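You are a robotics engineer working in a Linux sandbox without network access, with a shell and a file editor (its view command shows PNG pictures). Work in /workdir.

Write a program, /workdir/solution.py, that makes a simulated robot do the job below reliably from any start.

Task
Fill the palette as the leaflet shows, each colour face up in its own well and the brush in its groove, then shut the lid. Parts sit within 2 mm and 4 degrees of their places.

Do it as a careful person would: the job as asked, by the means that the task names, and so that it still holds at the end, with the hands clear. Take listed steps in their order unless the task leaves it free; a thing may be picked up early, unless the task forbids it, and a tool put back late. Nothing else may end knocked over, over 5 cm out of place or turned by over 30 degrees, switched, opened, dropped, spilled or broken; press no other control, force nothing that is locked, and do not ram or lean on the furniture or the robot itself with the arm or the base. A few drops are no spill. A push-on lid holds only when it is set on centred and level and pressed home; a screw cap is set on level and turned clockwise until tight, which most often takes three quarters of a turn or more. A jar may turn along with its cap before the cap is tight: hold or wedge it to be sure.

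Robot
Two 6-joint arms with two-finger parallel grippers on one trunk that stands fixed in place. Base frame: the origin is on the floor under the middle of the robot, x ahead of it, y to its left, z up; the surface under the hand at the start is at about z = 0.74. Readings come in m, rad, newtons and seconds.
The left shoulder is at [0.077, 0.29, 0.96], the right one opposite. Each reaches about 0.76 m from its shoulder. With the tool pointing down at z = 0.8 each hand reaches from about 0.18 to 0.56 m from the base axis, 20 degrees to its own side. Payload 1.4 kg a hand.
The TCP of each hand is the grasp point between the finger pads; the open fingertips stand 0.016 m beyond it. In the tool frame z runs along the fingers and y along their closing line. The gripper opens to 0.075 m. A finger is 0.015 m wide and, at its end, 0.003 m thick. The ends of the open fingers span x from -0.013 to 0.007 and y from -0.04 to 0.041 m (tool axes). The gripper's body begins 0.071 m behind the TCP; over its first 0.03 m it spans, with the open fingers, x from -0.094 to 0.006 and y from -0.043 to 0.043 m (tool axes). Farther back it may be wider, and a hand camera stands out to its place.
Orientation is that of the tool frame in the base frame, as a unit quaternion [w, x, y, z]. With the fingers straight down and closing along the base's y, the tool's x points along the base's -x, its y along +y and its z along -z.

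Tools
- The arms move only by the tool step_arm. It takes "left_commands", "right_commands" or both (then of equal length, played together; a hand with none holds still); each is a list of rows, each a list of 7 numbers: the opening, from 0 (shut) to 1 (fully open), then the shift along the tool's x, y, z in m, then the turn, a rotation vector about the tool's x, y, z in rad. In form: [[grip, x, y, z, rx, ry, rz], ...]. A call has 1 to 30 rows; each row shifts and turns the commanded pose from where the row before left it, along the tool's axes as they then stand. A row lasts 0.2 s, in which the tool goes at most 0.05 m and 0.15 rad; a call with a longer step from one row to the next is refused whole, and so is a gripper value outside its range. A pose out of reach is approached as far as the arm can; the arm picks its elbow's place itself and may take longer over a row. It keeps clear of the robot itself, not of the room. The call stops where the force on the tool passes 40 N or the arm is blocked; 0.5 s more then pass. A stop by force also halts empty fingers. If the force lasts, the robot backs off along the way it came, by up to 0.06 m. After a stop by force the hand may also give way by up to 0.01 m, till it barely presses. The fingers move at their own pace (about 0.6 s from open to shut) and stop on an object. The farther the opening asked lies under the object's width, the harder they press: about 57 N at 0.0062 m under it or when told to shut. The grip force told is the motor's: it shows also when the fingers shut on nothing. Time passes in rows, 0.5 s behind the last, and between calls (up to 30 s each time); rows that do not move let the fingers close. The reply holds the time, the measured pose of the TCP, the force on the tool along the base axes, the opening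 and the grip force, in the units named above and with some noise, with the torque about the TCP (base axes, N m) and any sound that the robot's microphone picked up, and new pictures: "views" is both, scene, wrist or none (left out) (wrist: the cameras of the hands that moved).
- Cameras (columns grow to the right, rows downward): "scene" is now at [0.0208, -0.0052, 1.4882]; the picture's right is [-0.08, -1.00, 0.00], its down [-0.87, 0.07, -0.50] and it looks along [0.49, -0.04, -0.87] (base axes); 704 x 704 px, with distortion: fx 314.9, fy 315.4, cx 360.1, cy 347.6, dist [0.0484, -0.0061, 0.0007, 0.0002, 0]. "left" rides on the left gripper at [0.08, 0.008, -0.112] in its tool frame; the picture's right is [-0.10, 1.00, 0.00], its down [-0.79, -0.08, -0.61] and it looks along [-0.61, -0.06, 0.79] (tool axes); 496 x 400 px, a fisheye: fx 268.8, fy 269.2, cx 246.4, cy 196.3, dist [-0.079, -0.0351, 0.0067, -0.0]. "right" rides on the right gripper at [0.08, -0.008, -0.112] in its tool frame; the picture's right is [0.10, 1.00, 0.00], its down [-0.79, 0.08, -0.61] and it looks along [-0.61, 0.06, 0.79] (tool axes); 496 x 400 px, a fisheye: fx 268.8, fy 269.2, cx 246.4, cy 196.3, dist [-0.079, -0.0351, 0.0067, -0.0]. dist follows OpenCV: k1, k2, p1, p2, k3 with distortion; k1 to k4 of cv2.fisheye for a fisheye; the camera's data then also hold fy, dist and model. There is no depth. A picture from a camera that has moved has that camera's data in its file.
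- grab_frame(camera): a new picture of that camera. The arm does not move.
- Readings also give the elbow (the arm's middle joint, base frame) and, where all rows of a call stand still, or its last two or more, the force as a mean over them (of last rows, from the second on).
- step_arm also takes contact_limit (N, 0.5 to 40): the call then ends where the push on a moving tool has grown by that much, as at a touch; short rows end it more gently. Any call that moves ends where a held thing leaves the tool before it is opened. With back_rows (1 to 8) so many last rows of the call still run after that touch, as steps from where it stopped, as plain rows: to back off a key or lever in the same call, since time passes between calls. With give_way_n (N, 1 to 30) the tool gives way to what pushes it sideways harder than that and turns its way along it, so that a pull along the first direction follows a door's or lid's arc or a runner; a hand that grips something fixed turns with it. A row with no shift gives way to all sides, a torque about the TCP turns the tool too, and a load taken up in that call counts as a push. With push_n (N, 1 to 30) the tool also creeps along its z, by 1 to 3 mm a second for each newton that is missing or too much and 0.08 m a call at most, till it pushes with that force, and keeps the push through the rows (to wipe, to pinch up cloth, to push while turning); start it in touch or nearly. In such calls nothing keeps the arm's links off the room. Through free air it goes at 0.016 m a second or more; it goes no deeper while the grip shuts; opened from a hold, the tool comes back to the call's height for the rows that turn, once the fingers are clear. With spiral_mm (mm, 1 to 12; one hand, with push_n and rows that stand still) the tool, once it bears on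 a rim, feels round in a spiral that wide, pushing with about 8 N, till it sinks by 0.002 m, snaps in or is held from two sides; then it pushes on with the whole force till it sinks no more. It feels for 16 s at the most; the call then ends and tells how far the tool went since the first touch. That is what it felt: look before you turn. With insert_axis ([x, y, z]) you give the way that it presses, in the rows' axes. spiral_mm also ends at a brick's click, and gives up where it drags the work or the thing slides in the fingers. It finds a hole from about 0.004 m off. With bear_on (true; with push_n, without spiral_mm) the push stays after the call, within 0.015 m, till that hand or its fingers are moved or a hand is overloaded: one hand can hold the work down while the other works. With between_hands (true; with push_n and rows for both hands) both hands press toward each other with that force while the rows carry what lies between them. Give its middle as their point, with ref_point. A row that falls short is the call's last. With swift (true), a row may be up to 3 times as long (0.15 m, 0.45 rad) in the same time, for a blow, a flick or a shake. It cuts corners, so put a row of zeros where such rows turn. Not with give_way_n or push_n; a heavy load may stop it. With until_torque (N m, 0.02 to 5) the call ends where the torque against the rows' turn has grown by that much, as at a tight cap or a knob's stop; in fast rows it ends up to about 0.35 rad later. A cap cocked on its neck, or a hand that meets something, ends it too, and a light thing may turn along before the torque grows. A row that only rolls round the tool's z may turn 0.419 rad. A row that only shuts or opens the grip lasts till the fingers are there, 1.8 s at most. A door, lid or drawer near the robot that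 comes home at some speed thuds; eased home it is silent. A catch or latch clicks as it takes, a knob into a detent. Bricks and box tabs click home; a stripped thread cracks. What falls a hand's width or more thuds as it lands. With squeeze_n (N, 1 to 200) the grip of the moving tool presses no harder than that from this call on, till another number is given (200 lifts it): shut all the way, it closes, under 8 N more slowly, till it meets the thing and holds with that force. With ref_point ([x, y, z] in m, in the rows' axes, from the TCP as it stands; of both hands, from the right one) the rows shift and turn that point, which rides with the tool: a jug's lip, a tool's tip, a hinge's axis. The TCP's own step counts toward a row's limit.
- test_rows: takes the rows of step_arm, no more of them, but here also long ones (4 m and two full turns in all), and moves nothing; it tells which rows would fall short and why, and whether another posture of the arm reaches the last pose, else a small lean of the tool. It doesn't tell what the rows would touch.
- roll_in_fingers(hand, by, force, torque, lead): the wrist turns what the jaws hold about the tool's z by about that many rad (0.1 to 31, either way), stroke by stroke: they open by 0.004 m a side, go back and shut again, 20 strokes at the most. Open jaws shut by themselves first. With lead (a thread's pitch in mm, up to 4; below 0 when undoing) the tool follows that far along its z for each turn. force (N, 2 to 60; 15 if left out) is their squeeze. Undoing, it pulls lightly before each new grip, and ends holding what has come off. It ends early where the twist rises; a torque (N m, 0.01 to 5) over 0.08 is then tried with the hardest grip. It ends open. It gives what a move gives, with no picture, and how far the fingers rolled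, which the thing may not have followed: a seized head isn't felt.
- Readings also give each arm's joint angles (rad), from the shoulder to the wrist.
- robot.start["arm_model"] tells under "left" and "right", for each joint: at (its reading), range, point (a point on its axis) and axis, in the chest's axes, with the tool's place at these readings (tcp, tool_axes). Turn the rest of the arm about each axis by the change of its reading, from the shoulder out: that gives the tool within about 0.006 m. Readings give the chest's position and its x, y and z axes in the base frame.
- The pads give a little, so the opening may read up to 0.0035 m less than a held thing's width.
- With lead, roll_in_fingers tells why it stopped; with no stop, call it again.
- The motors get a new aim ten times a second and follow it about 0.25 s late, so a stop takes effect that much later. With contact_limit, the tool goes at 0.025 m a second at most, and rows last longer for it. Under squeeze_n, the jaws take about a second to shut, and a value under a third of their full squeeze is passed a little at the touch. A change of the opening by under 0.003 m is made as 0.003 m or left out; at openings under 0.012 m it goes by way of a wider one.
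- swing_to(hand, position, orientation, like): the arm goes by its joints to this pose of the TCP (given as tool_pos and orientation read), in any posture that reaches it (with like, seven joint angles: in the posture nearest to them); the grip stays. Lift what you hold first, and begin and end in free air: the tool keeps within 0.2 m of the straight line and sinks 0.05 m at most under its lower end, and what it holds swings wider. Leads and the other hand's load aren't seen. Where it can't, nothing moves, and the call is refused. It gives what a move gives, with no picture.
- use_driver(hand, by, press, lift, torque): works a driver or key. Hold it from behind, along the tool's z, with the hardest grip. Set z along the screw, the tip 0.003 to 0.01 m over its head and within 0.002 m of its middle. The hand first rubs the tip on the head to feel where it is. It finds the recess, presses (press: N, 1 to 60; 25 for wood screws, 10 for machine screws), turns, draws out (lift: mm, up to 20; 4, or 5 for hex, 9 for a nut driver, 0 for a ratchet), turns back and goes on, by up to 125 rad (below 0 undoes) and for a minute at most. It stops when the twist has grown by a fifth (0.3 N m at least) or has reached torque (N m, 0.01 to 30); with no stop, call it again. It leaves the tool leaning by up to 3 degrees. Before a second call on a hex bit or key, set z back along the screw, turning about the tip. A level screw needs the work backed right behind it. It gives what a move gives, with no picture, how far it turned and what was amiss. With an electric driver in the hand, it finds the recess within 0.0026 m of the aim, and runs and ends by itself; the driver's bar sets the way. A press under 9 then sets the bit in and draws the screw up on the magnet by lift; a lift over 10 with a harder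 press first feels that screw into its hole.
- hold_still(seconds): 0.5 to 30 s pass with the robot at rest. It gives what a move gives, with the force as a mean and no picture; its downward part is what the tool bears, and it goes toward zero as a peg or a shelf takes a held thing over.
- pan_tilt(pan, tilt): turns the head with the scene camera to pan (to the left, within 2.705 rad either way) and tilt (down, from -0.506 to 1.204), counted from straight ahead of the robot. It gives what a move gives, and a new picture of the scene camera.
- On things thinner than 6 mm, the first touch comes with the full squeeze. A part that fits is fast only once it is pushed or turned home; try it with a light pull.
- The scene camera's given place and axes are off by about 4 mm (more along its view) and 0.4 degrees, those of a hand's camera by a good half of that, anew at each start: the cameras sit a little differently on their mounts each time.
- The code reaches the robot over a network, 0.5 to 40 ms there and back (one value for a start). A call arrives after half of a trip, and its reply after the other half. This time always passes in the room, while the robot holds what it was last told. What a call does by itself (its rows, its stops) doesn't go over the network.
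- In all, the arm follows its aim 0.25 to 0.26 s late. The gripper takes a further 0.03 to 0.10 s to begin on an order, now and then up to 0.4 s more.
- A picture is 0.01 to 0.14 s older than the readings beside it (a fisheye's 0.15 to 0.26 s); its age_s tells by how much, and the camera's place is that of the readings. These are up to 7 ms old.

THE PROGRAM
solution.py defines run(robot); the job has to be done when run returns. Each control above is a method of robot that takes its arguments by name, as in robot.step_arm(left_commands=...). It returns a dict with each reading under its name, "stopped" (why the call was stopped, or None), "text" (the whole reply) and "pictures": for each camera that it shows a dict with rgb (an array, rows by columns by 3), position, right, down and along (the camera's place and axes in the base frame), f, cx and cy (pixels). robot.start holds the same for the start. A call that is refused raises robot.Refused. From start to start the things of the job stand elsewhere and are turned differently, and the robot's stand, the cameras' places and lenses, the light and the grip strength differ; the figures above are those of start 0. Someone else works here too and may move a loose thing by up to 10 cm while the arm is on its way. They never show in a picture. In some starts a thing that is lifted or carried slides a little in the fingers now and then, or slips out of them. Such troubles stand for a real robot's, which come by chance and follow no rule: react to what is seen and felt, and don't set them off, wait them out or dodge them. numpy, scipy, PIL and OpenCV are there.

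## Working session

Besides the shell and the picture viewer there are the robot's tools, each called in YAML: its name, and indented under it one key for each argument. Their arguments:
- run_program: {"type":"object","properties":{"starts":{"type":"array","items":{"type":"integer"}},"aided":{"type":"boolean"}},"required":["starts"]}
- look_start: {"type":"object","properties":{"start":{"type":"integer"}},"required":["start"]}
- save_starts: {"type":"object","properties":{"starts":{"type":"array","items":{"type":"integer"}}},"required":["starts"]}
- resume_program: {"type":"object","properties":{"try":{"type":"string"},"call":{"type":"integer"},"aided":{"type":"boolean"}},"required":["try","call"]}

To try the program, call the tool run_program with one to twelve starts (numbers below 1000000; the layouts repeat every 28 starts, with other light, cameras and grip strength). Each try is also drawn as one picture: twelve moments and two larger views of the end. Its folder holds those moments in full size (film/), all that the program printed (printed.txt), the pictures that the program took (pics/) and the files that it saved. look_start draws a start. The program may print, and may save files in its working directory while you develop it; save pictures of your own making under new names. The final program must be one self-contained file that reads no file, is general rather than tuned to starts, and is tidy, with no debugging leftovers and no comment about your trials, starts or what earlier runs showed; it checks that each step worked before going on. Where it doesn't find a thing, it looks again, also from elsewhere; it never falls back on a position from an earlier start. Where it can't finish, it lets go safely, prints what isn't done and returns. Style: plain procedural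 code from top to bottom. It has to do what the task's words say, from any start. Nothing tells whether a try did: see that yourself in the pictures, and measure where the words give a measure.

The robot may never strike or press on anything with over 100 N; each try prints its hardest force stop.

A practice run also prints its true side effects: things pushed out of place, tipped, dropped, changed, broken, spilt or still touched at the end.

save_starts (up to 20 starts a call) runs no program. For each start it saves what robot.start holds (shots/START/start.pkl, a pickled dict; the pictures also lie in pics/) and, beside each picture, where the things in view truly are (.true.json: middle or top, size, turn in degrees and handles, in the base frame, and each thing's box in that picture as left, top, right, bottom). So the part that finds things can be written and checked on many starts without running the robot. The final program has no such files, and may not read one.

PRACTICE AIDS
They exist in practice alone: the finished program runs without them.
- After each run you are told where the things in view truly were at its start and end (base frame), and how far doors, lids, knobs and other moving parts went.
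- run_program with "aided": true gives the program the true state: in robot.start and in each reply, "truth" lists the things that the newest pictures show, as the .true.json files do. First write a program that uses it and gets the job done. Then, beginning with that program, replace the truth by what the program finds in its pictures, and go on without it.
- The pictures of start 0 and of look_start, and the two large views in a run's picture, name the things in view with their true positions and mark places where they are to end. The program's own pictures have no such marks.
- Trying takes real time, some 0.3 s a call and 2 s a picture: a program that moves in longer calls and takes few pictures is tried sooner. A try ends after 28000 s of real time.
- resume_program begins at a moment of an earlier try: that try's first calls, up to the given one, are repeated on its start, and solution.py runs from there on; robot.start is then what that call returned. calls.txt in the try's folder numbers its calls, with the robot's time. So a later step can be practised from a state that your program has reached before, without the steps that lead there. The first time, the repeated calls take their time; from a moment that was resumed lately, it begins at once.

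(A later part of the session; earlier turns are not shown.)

```bash
cd /workdir && cat src/c_plan.py src/d_move.py
```

```text
# ---------------------------------------------------------------- reach and room
# An aim is (x, y, z, yaw, lean, roll) of the fingertips. Yaw is the way from the hand's
# camera to the fingers, lean tips the fingers that way, roll tips them sideways.

def aim_poses(aims):
    aims = np.atleast_2d(aims)
    poses = np.tile(np.eye(4), (len(aims), 1, 1))
    poses[:, :3, :3] = Rotation.from_euler("ZYX", aims[:, 3:] * [1, -1, 1]).as_matrix() @ POINTING_DOWN
    poses[:, :3, 3] = aims[:, :3] - poses[:, :3, :3] @ TIP
    return poses


def aim_of(hand, pose):
    yaw, lean, roll = Rotation.from_matrix(pose[:3, :3] @ POINTING_DOWN).as_euler("ZYX")
    tip = carry(pose, TIP)
    return unwound(hand, np.r_[tip, yaw, -lean, roll])


def unwound(hand, aims):
    """The same aims with their yaw counted from the way in which the arm reaches out."""
    aims = np.array(aims, float)
    outward = np.arctan2(aims[..., 1] - hand.shoulder[1], aims[..., 0] - hand.shoulder[0])
    aims[..., 3] = outward + wrap(aims[..., 3] - outward)
    return aims


def spare_reach(hand, poses):
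    """How far each pose lies within the arm's limits, in m; a radian counts as 0.1 m."""
    axes = poses[:, :3, :3]
    wrist = poses[:, :3, 3] + axes @ WRIST - hand.shoulder
    outward = unit(wrist * [1, 1, 0])
    sideways = np.einsum("ni,nij->nj", np.cross(UP, outward), axes)
    pitch = np.arctan2((outward * axes[:, :, 2]).sum(1), -axes[:, 2, 2])
    radial = np.hypot(wrist[:, 0], wrist[:, 1]) - SHOULDER_OFFSET - WRIST_LINK * np.sin(pitch)
    height = wrist[:, 2] + WRIST_LINK * np.cos(pitch)
    span = np.hypot(radial, height)
    bend = np.arccos(np.clip((span ** 2 + FOREARM ** 2 - UPPER_ARM ** 2) / (2 * span * FOREARM), -1, 1))
    wrist_bend = np.arctan2(height, radial) - bend - pitch + np.pi / 2
    wrist_turn = abs(np.arctan2(sideways[:, 0], sideways[:, 1]))
    corners = np.vstack([box_points([0.097], [-0.024, 0.024], [-0.095, -0.13]),
                         box_points([-0.094, 0.008], [-0.046, 0.046], [-0.101])])
    x, _, z = (axes @ corners.T + poses[:, :3, 3:]).transpose(1, 0, 2)
    off_trunk = 2 * np.maximum(x - TRUNK_FRONT, z - TRUNK_TOP).min(1)
    return np.min([UPPER_ARM + FOREARM - span, span - 0.14, 0.1 * (WRIST_BEND_LIMIT - wrist_bend),
                   0.1 * (WRIST_TURN_LIMIT - wrist_turn), off_trunk], 0)


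def hull_points(opening):
    """Points all over the gripper, its camera and the wrist, in the tool frame."""
    fingers = [finger_points(opening, side, np.arange(0, 0.081, 0.016)) for side in (-1, 1)]
    body = box_points(np.linspace(-0.094, 0.008, 6), np.linspace(-0.046, 0.046, 5), [-0.068, -0.085, -0.101])
    camera = box_points([0.062, 0.097], [-0.024, 0, 0.024], [-0.095, -0.13])
    stalk = box_points([0.0, 0.02, 0.04], [-0.012, 0.012], [-0.11, -0.14])
    motor = np.vstack([outline(ROUND, (0.033, 0.033), 0.025)[0] + [WRIST[0], 0, z]
                       for z in np.arange(-0.12, -0.23, -0.025)])
    return np.vstack([*fingers, body, camera, stalk, motor])


def lid_frame(angle):
    """The lid in the case's frame: x along the hinge, y away from it, z out of its inner face."""
    return frame((0, HINGE_Y, 0), turn([np.pi - angle, 0, 0]))


def lid_room(case, poses, points):
    """For each pose of the tool, the gap between these points of it and the lid."""
    middle = case.pose @ lid_frame(case.lid) @ frame((0, LID_LENGTH / 2, -LID_THICKNESS / 2))
    relative = (inverse(middle) @ poses).astype(np.float32)
    inside = relative[:, :3, :3] @ np.float32(points.T) + relative[:, :3, 3:]
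    half = np.float32([CASE_HALF[0], LID_LENGTH / 2, LID_THICKNESS / 2])[:, None]
    return np.sqrt(np.square(np.maximum(abs(inside) - half, 0)).sum(1).min(1))


def lean_cost(lean):
    return (lean / 0.45) ** 2 + (lean / 0.65) ** 8


def awkwardness(hand, case, poses, opening):
    """A cost for working in each pose; infinite out of reach or too near the lid."""
    spare = np.minimum(spare_reach(hand, poses), spare_reach(hand, shifted(poses, 0.02 * UP)))
    room = lid_room(case, poses, hull_points(opening))
    lean = np.arccos(np.clip(-poses[:, 2, 2], -1, 1))
    cost = lean_cost(lean) + (np.maximum(0.036 - spare, 0) / 0.012) ** 2
    cost += (np.maximum(0.035 - room, 0) / 0.013) ** 2 + (np.maximum(0.011 - room, 0) / 0.003) ** 2
    # Leaning brings the camera low, so it should then hang toward the robot, over bare table.
    cost += np.maximum(lean - 0.4, 0) * 8 * poses[:, 1, 0] ** 2
    return np.where((spare > 0.002) & (room > 0.001) & (lean < MOST_LEAN), cost, np.inf)


def grasp_of(shape, grip_turn, lean):
    """A way to hold a part: the tool's pose in the part's frame, and its size along and across the jaws."""
    length, width = 2 * np.roll(shape.half, bool(grip_turn))
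    return SimpleNamespace(tool=aim_poses([0, 0, -shape.bite, grip_turn, lean, 0])[0],
                           turn=grip_turn, lean=lean, length=length, width=width)


def between_jaws(grasp, tool):
    """The nearest pose of the tool in the held part's frame that the shut jaws allow."""
    forward, left, _ = turn(UP * grasp.turn).T
    tip = carry(tool, TIP)
    return aim_poses([*(tip - left * (left @ tip)), grasp.turn, np.arctan2(forward @ tool[:3, 2], -tool[2, 2]), 0])[0]


def best_taking(job, hand, part, grasp):
    """How best to take the part, as (cost, its turned pose). Ways like failed ones cost more."""
    turned = np.array([part.pose @ flat_frame(0, 0, 0, angle) for angle in part.shape.turns])
    tools = turned @ grasp.tool
    costs = awkwardness(hand, job.case, tools, grasp.width + 0.012)
    costs += 30 * clutter(job.scene, part, tools, grasp.width)
    sight = np.linspace(hand.mount[:3, 3], TIP, 20)
    costs += 400 * np.maximum(0.02 - lid_room(job.case, shifted(tools, 0.02 * UP), sight), 0)
    for failed in part.failed:
        apart = Rotation.from_matrix(failed[:3, :3].T @ tools[:, :3, :3]).magnitude()
        costs += 1.5 * np.exp(-(apart / 0.35) ** 2)
    return costs.min(), turned[costs.argmin()]


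def laid_on_rim(part, angle, offset=(0, 0, 0)):
    """The part's pose in the case's frame when it lies level with its well's rim."""
    return shifted(flat_frame(*part.well, part.shape.height, angle), offset)


def best_entry(hand, case, part, grasp, favoured=None):
    """How best to bring the part to its well, as (cost, the angle by which it is turned there)."""
    angles = part.shape.turns
    tools = np.array([case.pose @ laid_on_rim(part, angle) @ grasp.tool for angle in angles])
    costs = np.mean([awkwardness(hand, case, tools @ frame((0, aside, 0)), grasp.width + 0.005)
                     for aside in (-ASIDE, ASIDE)], 0)
    best = np.argmin(costs - (angles == favoured))
    return costs[best], angles[best]


def plan_push(hand, case, part, way, short):
    """How the shut fingertips push a part that is so short of its well along way.

    Gives the cost, and the pose in the case's frame at which they would touch the seated part.
    """
    askew, leans, rolls = box_points(np.radians(np.arange(0, 360, 15)), np.radians(np.arange(0, 46, 5)), [0]).T
    poses = aim_poses(np.c_[np.zeros((len(askew), 3)), np.arctan2(way[1], way[0]) + askew, leans, rolls])
    ends = box_points(np.linspace(TIP_BACK, TIP_FRONT, 8), [-0.0025, 0.0025], TIP[2] - np.array([0, 0.002, 0.004]))
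    for pose in poses:
        points = carry(pose, ends)
        points = points[points[:, 2] < points[:, 2].min() + 0.005]
        leading = points[points @ way > (points @ way).max() - 0.001].mean(0)
        pose[:3, 3] += np.r_[part.well - way[:2] * part.shape.half - leading[:2], PUSH_HEIGHT - points[:, 2].min()]
    costs = np.mean([awkwardness(hand, case, case.pose @ shifted(poses, -back * way), 0)
                     for back in (0, short + 0.004)], 0)
    # A finger's flat side pushes best, its edge less well and its corner worst.
    costs += np.cos(askew) ** 2 + 1.5 * np.sin(2 * askew) ** 2
    return costs.min(), poses[costs.argmin()]


def hardest_step(job, shift):
    """The cost of the hardest well that is left to fill, or of the lid, with the case so shifted."""
    case = SimpleNamespace(pose=shifted(job.case.pose, shift), lid=job.case.lid)
    wells = [min(best_entry(hand, case, part, grasp_of(part.shape, grip_turn, lean))[0] + lean_cost(lean)
                 for hand in job.hands for grip_turn in part.shape.grip_turns
                 for lean in np.radians(np.arange(0, 46, 5)))
             for part in job.parts if not part.placed]
    return max(*wells, 1.6 * best_lid_push(job, case)[0])


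def plan_case_pull(job, hand):
    """Where to pinch a wall beside an empty well, as (cost, pose in the case's frame)."""
    wells = np.array([part.well for part in job.parts if part.shape is ROUND and not part.placed])
    walls = [(np.array([x, -0.0535]), np.array([0, 1]), 1.0) for x in (-0.05, 0, 0.05)]
    walls += [((a + b) / 2, b - a, 0.0) for a in wells for b in wells if 0 < np.linalg.norm(b - a) < 0.045]
    poses = aim_poses([[*middle, -0.003, np.arctan2(across[1], across[0]) + yaw, lean, 0] for middle, across, _ in walls
                       for yaw in (-np.pi / 2, np.pi / 2) for lean in np.radians([0, 10, 20, 30])])
    costs = np.repeat([cost for *_, cost in walls], 8)
    for shift in (np.zeros(3), CASE_PULL):
        case = SimpleNamespace(pose=shifted(job.case.pose, shift), lid=job.case.lid)
        costs = costs + awkwardness(hand, case, case.pose @ poses, WALL_OPENING)
    costs += (((job.case.pose @ poses)[:, 1, 3] - job.case.pose[1, 3]) / 0.04) ** 2
    return costs.min(), poses[costs.argmin()]


def plan_front_view(hand, part):
    """Where the tool's camera sees the brush aslant from the case's front, as (cost, pose)."""
    seat = hand.case.pose @ seat_of(part)
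    aims = np.array([[*carry(seat, place), yaw_of(seat) + yaw, lean, 0]
                     for place in box_points(np.arange(-0.09, 0.1, 0.03), np.arange(-0.13, 0, 0.03), [0.04])
                     for yaw in np.radians(np.arange(0, 181, 15)) for lean in np.radians([0, 12, 24, 36])])
    poses = aim_poses(aims)
    eyes = carry(inverse(seat), (poses @ hand.mount)[:, :3, 3])
    costs = awkwardness(hand, hand.case, poses, hand.opening) + (np.linalg.norm(eyes, axis=1) / 0.1) ** 2
    costs += ((np.arctan2(-eyes[:, 1], eyes[:, 2]) - 0.87) / 0.1) ** 2
    wanted = carry(seat, box_points(np.linspace(-0.05, 0.05, 5), [-0.012, 0.008, 0.04], [0]))
    on_tool = (wanted - poses[:, None, :3, 3]) @ poses[:, :3, :3]
    pixels = project(hand.view, carry(hand.view.tool, on_tool.reshape(-1, 3)))
    costs += 30 * (1 - sample(hand.view.free, pixels.reshape(len(poses), -1, 2)).mean(1))
    return costs.min(), poses[costs.argmin()]


def ways_to_hold(job, part):
    """All pairs of hand and grasp, and what it costs each of them to bring the part into its well."""
    ways = [(hand, grasp_of(part.shape, grip_turn, lean)) for hand in job.hands
            for grip_turn in part.shape.grip_turns for lean in np.radians(np.arange(-5, 46, 5))]
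    return ways, np.array([best_entry(hand, hand.case, part, grasp)[0] for hand, grasp in ways])


def plan_transfer(job, part):
    """Choose hand and grasp, as (hand, grasp, whether the part is first set down again)."""
    ways, entering = ways_to_hold(job, part)
    taking = np.array([best_taking(job, hand, part, grasp)[0] for hand, grasp in ways])
    afresh = np.min(entering + [lean_cost(grasp.lean) for _, grasp in ways])
    stop_over = taking.min() + STOP_OVER_COST * (1 + 2 * part.set_downs) + afresh < np.min(taking + entering)
    costs = taking if stop_over else taking + entering
    job.dev_costs = np.round([np.min(taking + entering), taking.min(), entering.min()], 1)  #DEV
    return (*ways[costs.argmin()], stop_over) if np.isfinite(costs.min()) else None


def plan_set_down(job, hand):
    """The tool's pose for leaving the held part where it can then be taken in the best way."""
    part = hand.held
    ways, entering = ways_to_hold(job, part)
    taker, grasp = ways[np.argmin(entering + [lean_cost(grasp.lean) for _, grasp in ways])]
    spots, spot_costs = free_spots(job.scene, job.case, part)
    turned = np.array([flat_frame(*spot, TABLE_Z + part.shape.height, angle)
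                       for spot in spots for angle in ROUND.turns])
    leaving = awkwardness(hand, job.case, turned @ hand.grasp.tool, hand.grasp.width + 0.005)
    taking = awkwardness(taker, job.case, turned @ grasp.tool, grasp.width + 0.012).reshape(len(spots), -1)
    taking = np.min([np.roll(taking, round(angle / ROUND.turns[1]), 1) for angle in part.shape.turns], 0)
    costs = leaving + (np.minimum(taking, 50) + spot_costs[:, None]).ravel()
    say("spot cost", costs.min().round(1), leaving[costs.argmin()].round(1), taking.ravel()[costs.argmin()].round(1), taker.name)  #DEV
    return turned[costs.argmin()] @ hand.grasp.tool


def stand_off(hand, case, pose, opening, rise):
    """A pose so far above this one, and aside if the lid or the arm's reach calls for it."""
    steps = np.arange(-0.04, 0.041, 0.01)
    shifts = box_points(steps, steps, [rise])
    poses = np.array([shifted(pose, shift) for shift in shifts])
    lack = np.maximum(0.034 - lid_room(case, poses, hull_points(opening)), 0)
    lack += 2 * np.maximum(0.014 - spare_reach(hand, poses), 0)
    return poses[np.argmin(lack + 0.2 * np.linalg.norm(shifts[:, :2], axis=1))]


def aims_between(start, goal, pace):
    count = int(np.linalg.norm((goal - start) * AIM_SCALE) / pace) + 1
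    return np.linspace(start, goal, count + 1)[1:]


def find_route(hand, case, start, goal, points):
    """Aims that lead from start to goal within reach and clear of the lid, or None.

    A held part is carried low where that can be done, lest it fall far.
    """
    def margins(aims):
        poses = aim_poses(aims)
        return np.c_[lid_room(case, poses, points), spare_reach(hand, poses)]

    def passable(a, b):
        aims = aims_between(a, b, 0.012)
        wanted = np.array([0.035, 0.012])
        for end, margin in zip((start, goal), at_ends):
            away = np.linalg.norm((aims - end) * AIM_SCALE, axis=1)[:, None]
            wanted = np.minimum(wanted, margin - 0.003 + away * [0.15, 0.03])
        return (margins(aims) >= wanted).all()

    at_ends = margins([start, goal])
    ways = box_points([-0.09, -0.04, 0, 0.04], [-0.08, -0.04, 0, 0.04, 0.08], [0])
    vias = [end + np.r_[way, 0, 0, 0] for end in (start, goal) for way in ways]
    for x, y, share in box_points([0.21, 0.27, 0.35], np.linspace(-0.36, 0.36, 9), [0, 0.5, 1]):
        vias.append(np.r_[x, y, (start + share * (goal - start))[2:]])
    vias = np.vstack([vias, np.array(vias) * [1, 1, 0, 1, 1, 1] + [0, 0, OVER_THE_LID, 0, 0, 0]])
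    nodes = np.vstack([start, goal, vias[(margins(vias) > [0.03, 0.008]).all(1)]])
    lengths = np.linalg.norm((nodes[:, None] - nodes) * AIM_SCALE, axis=2) + 0.02
    if hand.held:
        lengths += 0.5 * (np.maximum.outer(nodes[:, 2], nodes[:, 2]) >= OVER_THE_LID)
    passed = set()
    while True:
        toward_goal = dijkstra(lengths, indices=1, return_predecessors=True)[1]
        if toward_goal[0] < 0:
            return None
        path = [0]
        while path[-1] != 1:
            path.append(toward_goal[path[-1]])
        for leg in zip(path, path[1:]):
            if leg not in passed and not passable(*nodes[list(leg)]):
                lengths[leg] = lengths[leg[::-1]] = np.inf
                break
            passed.add(leg)
        else:
            return nodes[path]


def plan_lid_push(hand, case, along):
    """Aims by which the shut fingers lead the lid down from behind, as (cost, aims).

    They bear on it near its free edge, so far along the hinge.
    """
    points = np.vstack([hull_points(0), *(finger_points(0, side, np.arange(0, 0.08, 0.004)) for side in (-1, 1))])
    gaps, leans, _ = box_points(np.arange(0.002, 0.06, 0.003), np.radians(np.arange(0, 61, 5)), [0]).T
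    total, path = 0.0, []
    for angle in np.linspace(case.lid, 0, 13):
        lid = SimpleNamespace(pose=case.pose, lid=angle)
        tips = carry(case.pose @ lid_frame(angle), np.c_[0 * gaps + along, 0 * gaps + LID_LENGTH - 0.018,
                                                         -LID_THICKNESS - gaps])
        outward = np.arctan2(*(tips - hand.shoulder).T[1::-1])
        aims = np.c_[tips, outward, leans, 0 * leans]
        poses = aim_poses(aims)
        spare = np.minimum(spare_reach(hand, poses), spare_reach(hand, shifted(poses, 0.03 * UP)))
        costs = gaps / 0.03 + leans ** 2 + (np.maximum(0.035 - spare, 0) / 0.015) ** 2
        too_low = (leans > MOST_LEAN) & (tips[:, 2] < TABLE_Z + 0.07)
        costs[(lid_room(lid, poses, points) < 0.0005) | (spare < 0) | too_low] = np.inf
        total += costs.min()
        path.append(aims[costs.argmin()])
    return total, np.array(path)


def best_lid_push(job, case):
    """The best way to lead the lid down, as (cost, aims, hand)."""
    plans = []
    for hand in job.hands:
        for along in (-0.085, -0.045, 0, 0.045, 0.085):
            cost, aims = plan_lid_push(hand, case, along)
            plans.append((cost + 10 * abs(along), aims, hand))
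    return min(plans, key=lambda plan: plan[0])
# ---------------------------------------------------------------- moving

def read_hand(hand, reply):
    w, x, y, z = reply[hand.name + "_orientation"]
    hand.reading = frame(reply[hand.name + "_tool_pos"], Rotation.from_quat([x, y, z, w]).as_matrix())
    hand.opening = reply[hand.name + "_opening"]
    hand.force = np.array(reply[hand.name + "_ft_force"])


def new_hand(start, name, side):
    hand = SimpleNamespace(name=name, side=side, white=np.ones(3, np.float32),
                           shoulder=np.add(start["chest position"], [0.06, 0.3 * side, 0]),
                           grip=FULL_OPENING, sag=np.zeros(3), held=None, grasp=None, view=None, case=None, heard="")
    read_hand(hand, start)
    hand.command = hand.reading
    hand.mount = inverse(hand.reading) @ given_camera(start["pictures"][name])
    hand.given_mount = hand.mount; hand.dev_range = 0  #DEV
    return hand


def between(start, goal, pace):
    """Poses from start to goal, no farther apart than pace or than a row may turn."""
    step = inverse(start) @ goal
    spin = Rotation.from_matrix(step[:3, :3]).as_rotvec()
    count = int(max(np.linalg.norm(step[:3, 3]) / pace, np.linalg.norm(spin) / 0.14)) + 1
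    return [start @ frame(step[:3, 3] * i / count, turn(spin * i / count)) for i in range(1, count + 1)]


def move(job, hand, poses=(), grip=None, pace=0.03, rest=0, look=False, **options):
    """Lead the tool through these poses; gives the reason if it was stopped on the way."""
    hand.grip = hand.grip if grip is None else min(grip, FULL_OPENING)
    steps = []
    for goal in poses:
        for pose in between(hand.command, goal, pace):
            step = inverse(hand.command) @ pose
            # The robot reads four decimals, so the command is tracked with the same rounding.
            steps.append(np.r_[step[:3, 3], Rotation.from_matrix(step[:3, :3]).as_rotvec()].round(4))
            hand.command = hand.command @ frame(steps[-1][:3], turn(steps[-1][3:]))
    steps += [np.zeros(6)] * max(rest, 2 * look, not steps)
    rows = [[hand.grip / FULL_OPENING, *step.tolist()] for step in steps]
    stopped = None
    while rows and not stopped:
        batch, rows = rows[:30], rows[30:]
        views = {"views": "wrist"} if look and not rows else {}
        reply = job.robot.step_arm(**{hand.name + "_commands": batch}, **views, **options)
        read_hand(hand, reply)
        stopped = reply["stopped"] or ("out of reach" if "out of reach" in reply["text"] else None)
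        hand.heard += " ".join(line for line in reply["text"].splitlines() if line.startswith("heard"))
        dev_call(hand, reply, options)  #DEV
    if stopped:
        hand.command = hand.reading
    if look:
        pictures = reply.get("pictures") or job.robot.grab_frame(camera=hand.name)["pictures"]
        hand.view = hand_view(hand, pictures[hand.name])
        dev_view(hand)  #DEV
    return stopped


def travel(job, hand, case, goal, **options):
    """Go to the pose goal round the lid; tells whether the tool got there."""
    points = hull_points(max(hand.opening, options.get("grip", 0)))
    if hand.held:
        points = np.vstack([points, carry(inverse(hand.grasp.tool), body_points(hand.held.shape))])
    route = find_route(hand, case, aim_of(hand, hand.command), aim_of(hand, goal), points)
    if route is None:
        say("NO ROUTE", aim_of(hand, hand.command).round(3), aim_of(hand, goal).round(3))  #DEV
        return False
    dev_note("route", route=route)  #DEV
    pace = 0.022 if hand.held else 0.032
    aims = np.vstack([aims_between(a, b, pace) for a, b in zip(route, route[1:])])
    stopped = move(job, hand, aim_poses(aims), pace=0.04, **options)
    hand.sag = hand.sag + strain_of(hand)
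    return not stopped


def settle(job, hand, goal, slack, tries=10, in_air=False):
    """Bring the tool's reading within slack (sideways, up or down) of goal.

    The joints stick and then jump, so the command is nudged until they come to rest well.
    In free air this also shows how far the arm sags. Gives the reason if the arm was stopped.
    """
    position = hand.command[:3, 3] + 0.7 * (goal[:3, 3] - hand.reading[:3, 3])
    twist = Rotation.from_matrix(goal[:3, :3] @ hand.reading[:3, :3].T).as_rotvec()
    axes = turn(twist * (np.linalg.norm(twist) > 0.012)) @ hand.command[:3, :3]
    position += (hand.command[:3, :3] - axes) @ TIP - (hand.reading[:3, :3] - goal[:3, :3]) @ TIP * 0.7
    strains = []
    SETTLE.append(0)  #DEV
    for _ in range(tries):
        stopped = move(job, hand, [frame(position, axes)], pace=0.01)
        strains.append(strain_of(hand))
        SETTLE[-1] += 1  #DEV
        if stopped or np.linalg.norm(strains[-1]) > 0.02:
            say("SETTLE STOP", stopped, strains[-1].round(3))  #DEV
            return stopped or "blocked"
        miss = carry(goal, TIP) - carry(hand.reading, TIP)
        if np.hypot(*miss[:2]) < slack[0] and abs(miss[2]) < slack[1]:
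            break
        position = position + np.clip(0.6 * miss, -0.003, 0.003)
    if in_air:
        hand.sag = hand.sag + np.mean(strains, 0)
    return None


def strain_of(hand):
    """How far the command lies from where the soft arm has got to, beyond its sag in free air."""
    return hand.command[:3, 3] - hand.reading[:3, 3] - hand.sag


def relax(job, hand, share=0.5):
    """Take some strain out of the joints, so that they do not jump at the next touch."""
    move(job, hand, [shifted(hand.command, -share * strain_of(hand))])


def touch_down(job, hand, shift, deepest, stalls=1):
    """Shift the tool, then lower it in small steps; tells whether something stopped it lightly."""
    if move(job, hand, [shifted(hand.command, shift)], pace=0.004):
        return False
    stalled = 0
    for _ in range(int(deepest / 0.003)):
        height = carry(hand.reading, TIP)[2]
        if move(job, hand, [shifted(hand.command, -0.003 * UP)], pace=0.002):
            return False
        sunk = height - carry(hand.reading, TIP)[2]
        if sunk > 0.002:
            hand.sag = hand.sag + strain_of(hand) * UP
        stalled = stalled + 1 if sunk < 0.0007 and strain_of(hand)[2] < -0.0035 else 0
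        if stalled == stalls:
            return True
    return False


def lowest_tip(hand, normal):
    """The point of the fingertips that lies farthest against normal."""
    tips = carry(hand.reading, box_points([0.0, TIP_FRONT], [-hand.opening / 2, hand.opening / 2], [TIP[2]]))
    return tips[np.argmin(tips @ normal)]


def sweep(job, hand, end, way):
    """Move the fingertips just over the case's face along way, up to end or till they are held back.

    The joints stick and jump, so they go in small steps, and slowly while their height is wrong.
    """
    case = hand.case.pose
    axes, goal = case[:3, :3], carry(end, TIP)
    hand.dev_seq = []  #DEV
    for _ in range(24):
        off = carry(inverse(case) @ hand.reading, TIP) - goal
        off[2] = carry(inverse(case), lowest_tip(hand, axes[:, 2]))[2] - PUSH_HEIGHT
        pull = strain_of(hand) @ axes
        hand.dev_seq.append("(%.1f %.1f %.1f|%.0f %.0f %.0f)" % (*np.array([off, pull]).dot(np.c_[way, np.cross(UP, way), UP]).ravel() * 1000,))  #DEV
        if off @ way > 0 or (off + pull) @ way > 0.007:
            break
        step = np.clip(pull - 0.7 * off, -0.007, 0.007) - pull
        step += ((0.002 if abs(off[2]) < 0.0018 else 0.0006) - step @ way) * way
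        if move(job, hand, [shifted(hand.command, axes @ step)]):
            break
    move(job, hand, [shifted(hand.command, -(0.004 + strain_of(hand) @ axes @ way) * axes @ way)])


def back_off(job, hand, case, **options):
    """Rise from the work to carrying height: first straight up, then where there is most room."""
    move(job, hand, [shifted(hand.command, 0.015 * UP - strain_of(hand))], pace=0.008)
    move(job, hand, [stand_off(hand, case, hand.command, hand.opening, CARRY_HEIGHT - 0.015)], pace=0.008, **options)


def park(job, hand):
    """Put the hand high and aside, out of the head camera's way."""
    now = aim_of(hand, hand.command)
    aim = np.array([0.25, 0.45 * hand.side, 0.93, 0.5 * hand.side, 0, 0])
    if np.linalg.norm((aim - now) * AIM_SCALE) < 0.01:
        return
    if now[2] > OVER_THE_LID and not job.case:
        move(job, hand, aim_poses(aims_between(now, aim, 0.03)))
    elif job.case and not travel(job, hand, job.case, aim_poses(aim)[0]):
        move(job, hand, [stand_off(hand, job.case, hand.command, hand.opening, 0.01)], pace=0.008)
        travel(job, hand, job.case, aim_poses(aim)[0])
```

```bash
cd /workdir && cat src/e_look.py
```

```text
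# ---------------------------------------------------------------- looking

def find_case_from_head(job):
    """The case's pose in the head camera's newest picture, or None."""
    searches = [((0.45, 0, TABLE_Z + CASE_HEIGHT), (0.25, 0.4), np.radians(np.arange(0, 360, 5)))]
    if job.case:
        searches.insert(0, (job.case.pose[:3, 3], (0.012, 0.012), [yaw_of(job.case.pose)]))
    for search in searches:
        score, pose = spot_case(job.scene, job.parts, *search)
        say("head case %.2f" % score) if score < 0.75 else None  #DEV
        if score > (0.55 if search is searches[-1] else job.case_score - 0.1):
            job.case_score = score
            pose = fit_case(job.scene, job.parts, pose, (3, 2, 1.5))[0]
            return flat_frame(*pose[:2, 3], TABLE_Z + CASE_HEIGHT, yaw_of(pose))
    return None


def on_placed_parts(job, case):
    """A test for the places at which parts already sit, so that they are not taken for another."""
    def test(x, y):
        x, y, _ = carry(inverse(case.pose), np.stack([x, y, 0 * x + case.pose[2, 3]], -1)).T
        return sum((np.hypot(x - part.well[0], y - part.well[1]) < 0.014
                    for part in job.parts if part.placed), 0 * x).T > 0
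    return test


def well_is_empty(job, part):
    """Whether the head camera's newest picture shows the dark floor of the part's well."""
    line = np.outer(np.linspace(-0.5, 0.5, 9), [part.shape.well[0], 0, 0])
    colours = sample(job.scene.rgb, project(job.scene, carry(job.case.pose @ seat_of(part), line))[None])
    return np.median(colours.max(-1)) < (0.35 + max(part.colour)) / 2


def find_part_from_head(job, part):
    """The part's pose in the head camera's newest picture, or None."""
    level, skip = TABLE_Z + part.shape.lying, on_placed_parts(job, job.case)
    if part.loose and not well_is_empty(job, part):
        seat = job.case.pose @ seat_of(part)
        score, pose = spot_part(job.scene, part, seat[:3, 3], (0.015, 0.015), ALL_YAWS, skip)
        say("head at well", part.name, "%.2f" % score)  #DEV
        return pose if score > 0.5 else seat
    score, pose = spot_part(job.scene, part, (0.43, 0, level), (0.25, 0.6), ALL_YAWS, skip)
    if part.pose is not None:
        near_score, near_pose = spot_part(job.scene, part, (*part.pose[:2, 3], level), (0.03, 0.03), ALL_YAWS, skip)
        if near_score + 0.25 > score:
            score, pose = near_score + 0.1, near_pose
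    say("head", part.name, "%.2f" % score, None if pose is None else pose[:2, 3].round(3))  #DEV
    return pose if score > 0.35 else None


def find_part_from_hands(job, part):
    """The part's pose as the hand cameras show it from several places over the table, or None."""
    best_score, best = 0.45, None
    for hand in job.hands:
        for x, y, yaw, lean in ((0.33, 0.42, 0.3, 0.1), (0.45, 0.38, 0.0, 0.5), (0.47, 0.16, -0.3, 0.5),
                                (0.44, 0.02, -0.6, 0.5), (0.3, 0.1, -0.6, 0.1)):
            lookout = aim_poses([x, y * hand.side, OVER_THE_LID, yaw * hand.side, lean, 0])[0]
            if travel(job, hand, job.case, lookout, grip=FULL_OPENING, look=True):
                see_case(job, hand, search=True)
                below = (max(x, 0.38), y * hand.side, TABLE_Z + part.shape.lying)
                score, pose = spot_part(hand.view, part, below, (0.17, 0.17), ALL_YAWS, on_placed_parts(job, hand.case))
                say("search", hand.name, "%.2f" % score, None if pose is None else pose[:2, 3].round(3))  #DEV
                if score > best_score and track_part(hand, part, pose, loose_slack(part.shape)) is not None:
                    best_score, best = score, pose
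            else: say("search: not reached", hand.name, x, y)  #DEV
        hand.case = job.case
        park(job, hand)
    return best


def note_place(job, part, pose):
    """Take it that the part lies at pose, if that is given; tells whether it is."""
    if pose is None:
        return False
    if part.failed and not close_to(pose, part.pose, 0.02, np.inf):
        part.failed = []
    part.pose = pose
    part.loose = (abs(carry(inverse(job.case.pose), pose[:3, 3])[:2]) < CASE_HALF).all()
    return True


def survey(job, part=None):
    """Park the hands and find the case, and the part if one is named, with the head camera."""
    for hand in job.hands:
        park(job, hand)
    for pan, tilt in ((0.0, 1.0), (0.35, 0.9), (-0.35, 0.9), (0.0, 1.2)):
        job.scene = head_view(job.robot.pan_tilt(pan=pan, tilt=tilt)["pictures"]["scene"])
        dev_scene(job.scene)  #DEV
        pose = find_case_from_head(job)
        if pose is None:
            continue
        if not job.case or not close_to(pose, job.case.pose, 0.008, 0.06):
            say("case at", pose[:2, 3].round(3), np.degrees(yaw_of(pose)).round())  #DEV
            job.case = SimpleNamespace(pose=pose, lid=LID_OPEN)
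            for hand in job.hands:
                hand.case = job.case
        if part is None or note_place(job, part, find_part_from_head(job, part)):
            return True
    return False


def close_to(pose, other, distance, angle, period=2 * np.pi):
    return (np.linalg.norm(pose[:2, 3] - other[:2, 3]) < distance
            and abs(wrap(yaw_of(pose) - yaw_of(other), period)) < angle)


def calibrate(job, hand):
    """Measure the hand camera's white and its true place on the gripper.

    The brightest of several pictures shows the dark fingers against a light ground.
    """
    brightest = 0
    for index, (y, yaw) in enumerate(((0.05, -0.6), (0.25, -0.9), (0.12, 0.1), (0.36, 0.6), (-0.03, -1.1))):
        pose = aim_poses([0.29, y * hand.side, 0.9, yaw * hand.side, 0.05, 0])[0]
        if not travel(job, hand, job.case, pose, grip=FULL_OPENING, look=True):
            continue
        if np.isscalar(brightest):
            hand.white = table_white(hand.view).astype(np.float32)
        view = hand_view(hand, hand.view.picture)
        view.rgb = brightest = np.maximum(brightest, view.rgb)
        mount, share = fit_mount(hand, view)
        say("mount", hand.name, six(inverse(hand.given_mount) @ mount), "%.2f" % share)  #DEV
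        if share > 0.6:
            hand.mount = mount
        if share > 0.8 and index >= 2:
            break
    park(job, hand)


def on_ray(view, seen, point, normal=None):
    """The pose slid along the camera's ray into a plane through point.

    A pan's bearing is seen much better than its distance. Without a normal the distance is kept.
    """
    eye = view.camera[:3, 3]
    ray = seen[:3, 3] - eye
    normal = ray if normal is None else normal
    return frame(eye + ray * ((point - eye) @ normal) / (ray @ normal), seen[:3, :3])


def track_part(hand, part, guess, slack):
    """The part's pose in the hand's newest picture, where it is near guess; else None."""
    fits = [fit_part(hand.view, part, guess, NARROW, slack),
            fit_part(hand.view, part, guess, NARROW, slack, by_colour=False),
            fit_part(hand.view, part, guess, WIDE, slack)]
    dev_pick = np.argmax([share - doubt for (_, share), doubt in zip(fits, (0, 0.15, 0.1))])  #DEV
    pose, share = fits[np.argmax([share - doubt for (_, share), doubt in zip(fits, (0, 0.15, 0.1))])]
    dev_note("part", pose=pose, name=part.name, share=share)  #DEV
    say("FIT", part.name, dev_pick, np.round([s for _, s in fits], 2)) if share < 0.7 or dev_pick else None  #DEV
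    return pose if share > 0.55 else None


def see_part(job, hand, part, guess):
    """Search the hand's newest picture for the part; gives its pose, turned like guess, or None."""
    yaws = yaw_of(guess) + np.radians(np.arange(-20, 21, 5))
    score, pose = spot_part(hand.view, part, guess[:3, 3], (0.045, 0.045), yaws, on_placed_parts(job, hand.case))
    say("spot", part.name, "%.2f" % score)  #DEV
    if score < 0.35:
        return None
    if part.shape is ROUND:
        pose = flat_frame(*pose[:3, 3], yaw_of(guess))
    return track_part(hand, part, pose, loose_slack(part.shape))


def see_held(hand):
    """Check that the part is still in the jaws, and see in the newest picture how it sits there."""
    part, grasp, view = hand.held, hand.grasp, hand.view
    if hand.opening < grasp.width - 0.004:
        return False
    grasp.tool = between_jaws(grasp, grasp.tool)
    before = view.tool @ inverse(grasp.tool)
    seen = track_part(hand, part, before, held_slack(part, grasp))
    if seen is not None:
        hand.dev_range = (np.linalg.norm(seen[:3, 3] - view.camera[:3, 3]) - np.linalg.norm(before[:3, 3] - view.camera[:3, 3])) * 1000  #DEV
        grasp.tool = between_jaws(grasp, inverse(on_ray(view, seen, before[:3, 3])) @ view.tool)
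    return seen is not None or part.name == "cream"  # In the gripper's shadow its outline may not show.


def see_case(job, hand, search=False):
    """Bring the hand's idea of the case's pose up to date from its newest picture."""
    view, pose = hand.view, hand.case.pose
    free = view.free.copy()
    if hand.held:
        blank_out(free, view, carry(view.tool @ inverse(hand.grasp.tool), body_points(hand.held.shape)), 2)
    if search:
        yaws = yaw_of(pose) + np.radians(np.arange(-8, 9, 4))
        score, pose = spot_case(view, job.parts, pose[:3, 3], (0.07, 0.07), yaws, free)
        say("spot case %.2f" % score) if score < 0.7 else None  #DEV
        if score < 0.45:
            return False
    pose, share = fit_case(view, job.parts, pose, WIDE if search else NARROW, free)
    if share < 0.93:
        pose, share = max((pose, share), fit_case(view, job.parts, pose, WIDE, free), key=lambda fit: fit[1])
    dev_note("case", pose=pose, share=share, placed=[p.name for p in job.parts if p.placed])  #DEV
    hand.dev_share = share  #DEV
    found_again = search and close_to(pose, hand.case.pose, 0.006, 0.05)
    if share < (0.55 if found_again else 0.67):
        say("case share %.2f" % share)  #DEV
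        return not search and see_case(job, hand, search=True)
    hand.case = SimpleNamespace(pose=pose, lid=hand.case.lid)
    return True


def case_is_near(job, hand):
    """Whether the hand's newest picture shows the case about where the head camera last saw it."""
    return see_case(job, hand, search=True) and close_to(hand.case.pose, job.case.pose, 0.04, 0.2)


def pose_on_case(hand, part, seen, sunk=True):
    """The pose of a pan that lies on the case: on its face, tipped into a well or, if it may be, sunk in one."""
    case = hand.case.pose

    def at_height(height):
        return on_ray(hand.view, seen, carry(case, height * UP), case[:3, 2])

    low = inverse(case) @ at_height(part.shape.seated)
    if tilt_of(low) < LEVEL:
        in_a_well = min(np.linalg.norm(low[:2, 3] - well) for _, well, _ in LEAFLET.values()) < CENTRED
        return at_height(part.shape.seated if sunk and in_a_well else part.shape.height)
    low_edge = -(outline(part.shape, part.shape.half)[0] @ low[2, :3]).min()
    return at_height(min(part.shape.seated + low_edge, part.shape.height))


def pan_off_seat(hand, part):
    """The pan's pose relative to its seat as the hand's newest picture shows it, or None."""
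    seat = hand.case.pose @ seat_of(part)
    fits = [fit_part(hand.view, part, seat, reaches, loose_slack(part.shape, 0.2))
            for reaches in (NARROW[1:], NARROW, WIDE)]
    seen, share = max(fits, key=lambda fit: fit[1])
    dev_note("part", pose=seen, name=part.name, share=share)  #DEV
    free = inverse(seat) @ seen
    off = inverse(seat) @ on_ray(hand.view, seen, seat[:3, 3], seat[:3, 2])
    say("seated?", part.name, "%.2f" % share, six(free), "pinned", (off[:2, 3] * 1000).round(2), dev_truth(part))  #DEV
    if share < 0.7:
        return None
    if tilt_of(off) < LEVEL and np.hypot(*off[:2, 3]) < CENTRED and free[2, 3] < 0.004:
        return off
    return inverse(seat) @ pose_on_case(hand, part, seen, sunk=False)


def brush_off_seat(job, part):
    """The brush's pose relative to its seat, or None.

    It is seen from the front, where an end that rests on the rim stands out as if turned.
    """
    _, pose, hand = min(((*plan_front_view(hand, part), hand) for hand in job.hands), key=lambda plan: plan[0])
    park(job, *(other for other in job.hands if other is not hand))
    if not (travel(job, hand, hand.case, pose, look=True) and case_is_near(job, hand)):
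        return None
    view, seat = hand.view, hand.case.pose @ seat_of(part)

    def back_and_ends(pose):
        back, _, *ends = part_edges(view, part, pose, view.free)
        return [back, *ends]

    seen, share = fit_pose(view, seat, back_and_ends, WIDE, (0.02, 0.02, 1e-5, 1e-4, 1e-4, 0.3))
    dev_note("part", pose=seen, name=part.name, share=share)  #DEV
    say("seated? brush %.2f" % share, six(inverse(seat) @ seen), "eye", (carry(inverse(seat), view.camera[:3, 3]) * 1000).round(), "%.2f" % hand.dev_share, dev_truth(part))  #DEV
    return inverse(seat) @ seen if share > 0.7 else None


def is_seated(part, off):
    if part.shape is BRUSH:
        handle = np.outer([-1, 1], [part.shape.face[0], 0, 0])
        return abs(carry(off, handle) - handle)[:, :2].max() < 0.003
    return tilt_of(off) < LEVEL and np.hypot(*off[:2, 3]) < CENTRED and off[2, 3] < 0.001


def way_to_seat(part, off):
    """Along which way in the case's frame the part is best pushed, and how short it is of its seat."""
    way = unit((off[:3, 2] if tilt_of(off) > LEVEL else -off[:3, 3]) * [1, 1, 0])
    if part.shape is not ROUND:
        axis = 0 if part.shape is BRUSH else abs(way).argmax()
        way = np.eye(3)[axis] * np.copysign(1, way[axis])
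    return way, max(-off[:3, 3] @ way, ASIDE)


def check_seat(job, hand, part):
    """See whether a part that lies on the case sits in its well; gives its pose relative to its seat, or None.

    A pan is judged by the hand's newest picture.
    """
    if part.shape is BRUSH:
        off = brush_off_seat(job, part)
    else:
        off = pan_off_seat(hand, part) if see_case(job, hand) else None
    if off is not None and is_seated(part, off):
        part.placed, part.loose = True, False
    return off
```

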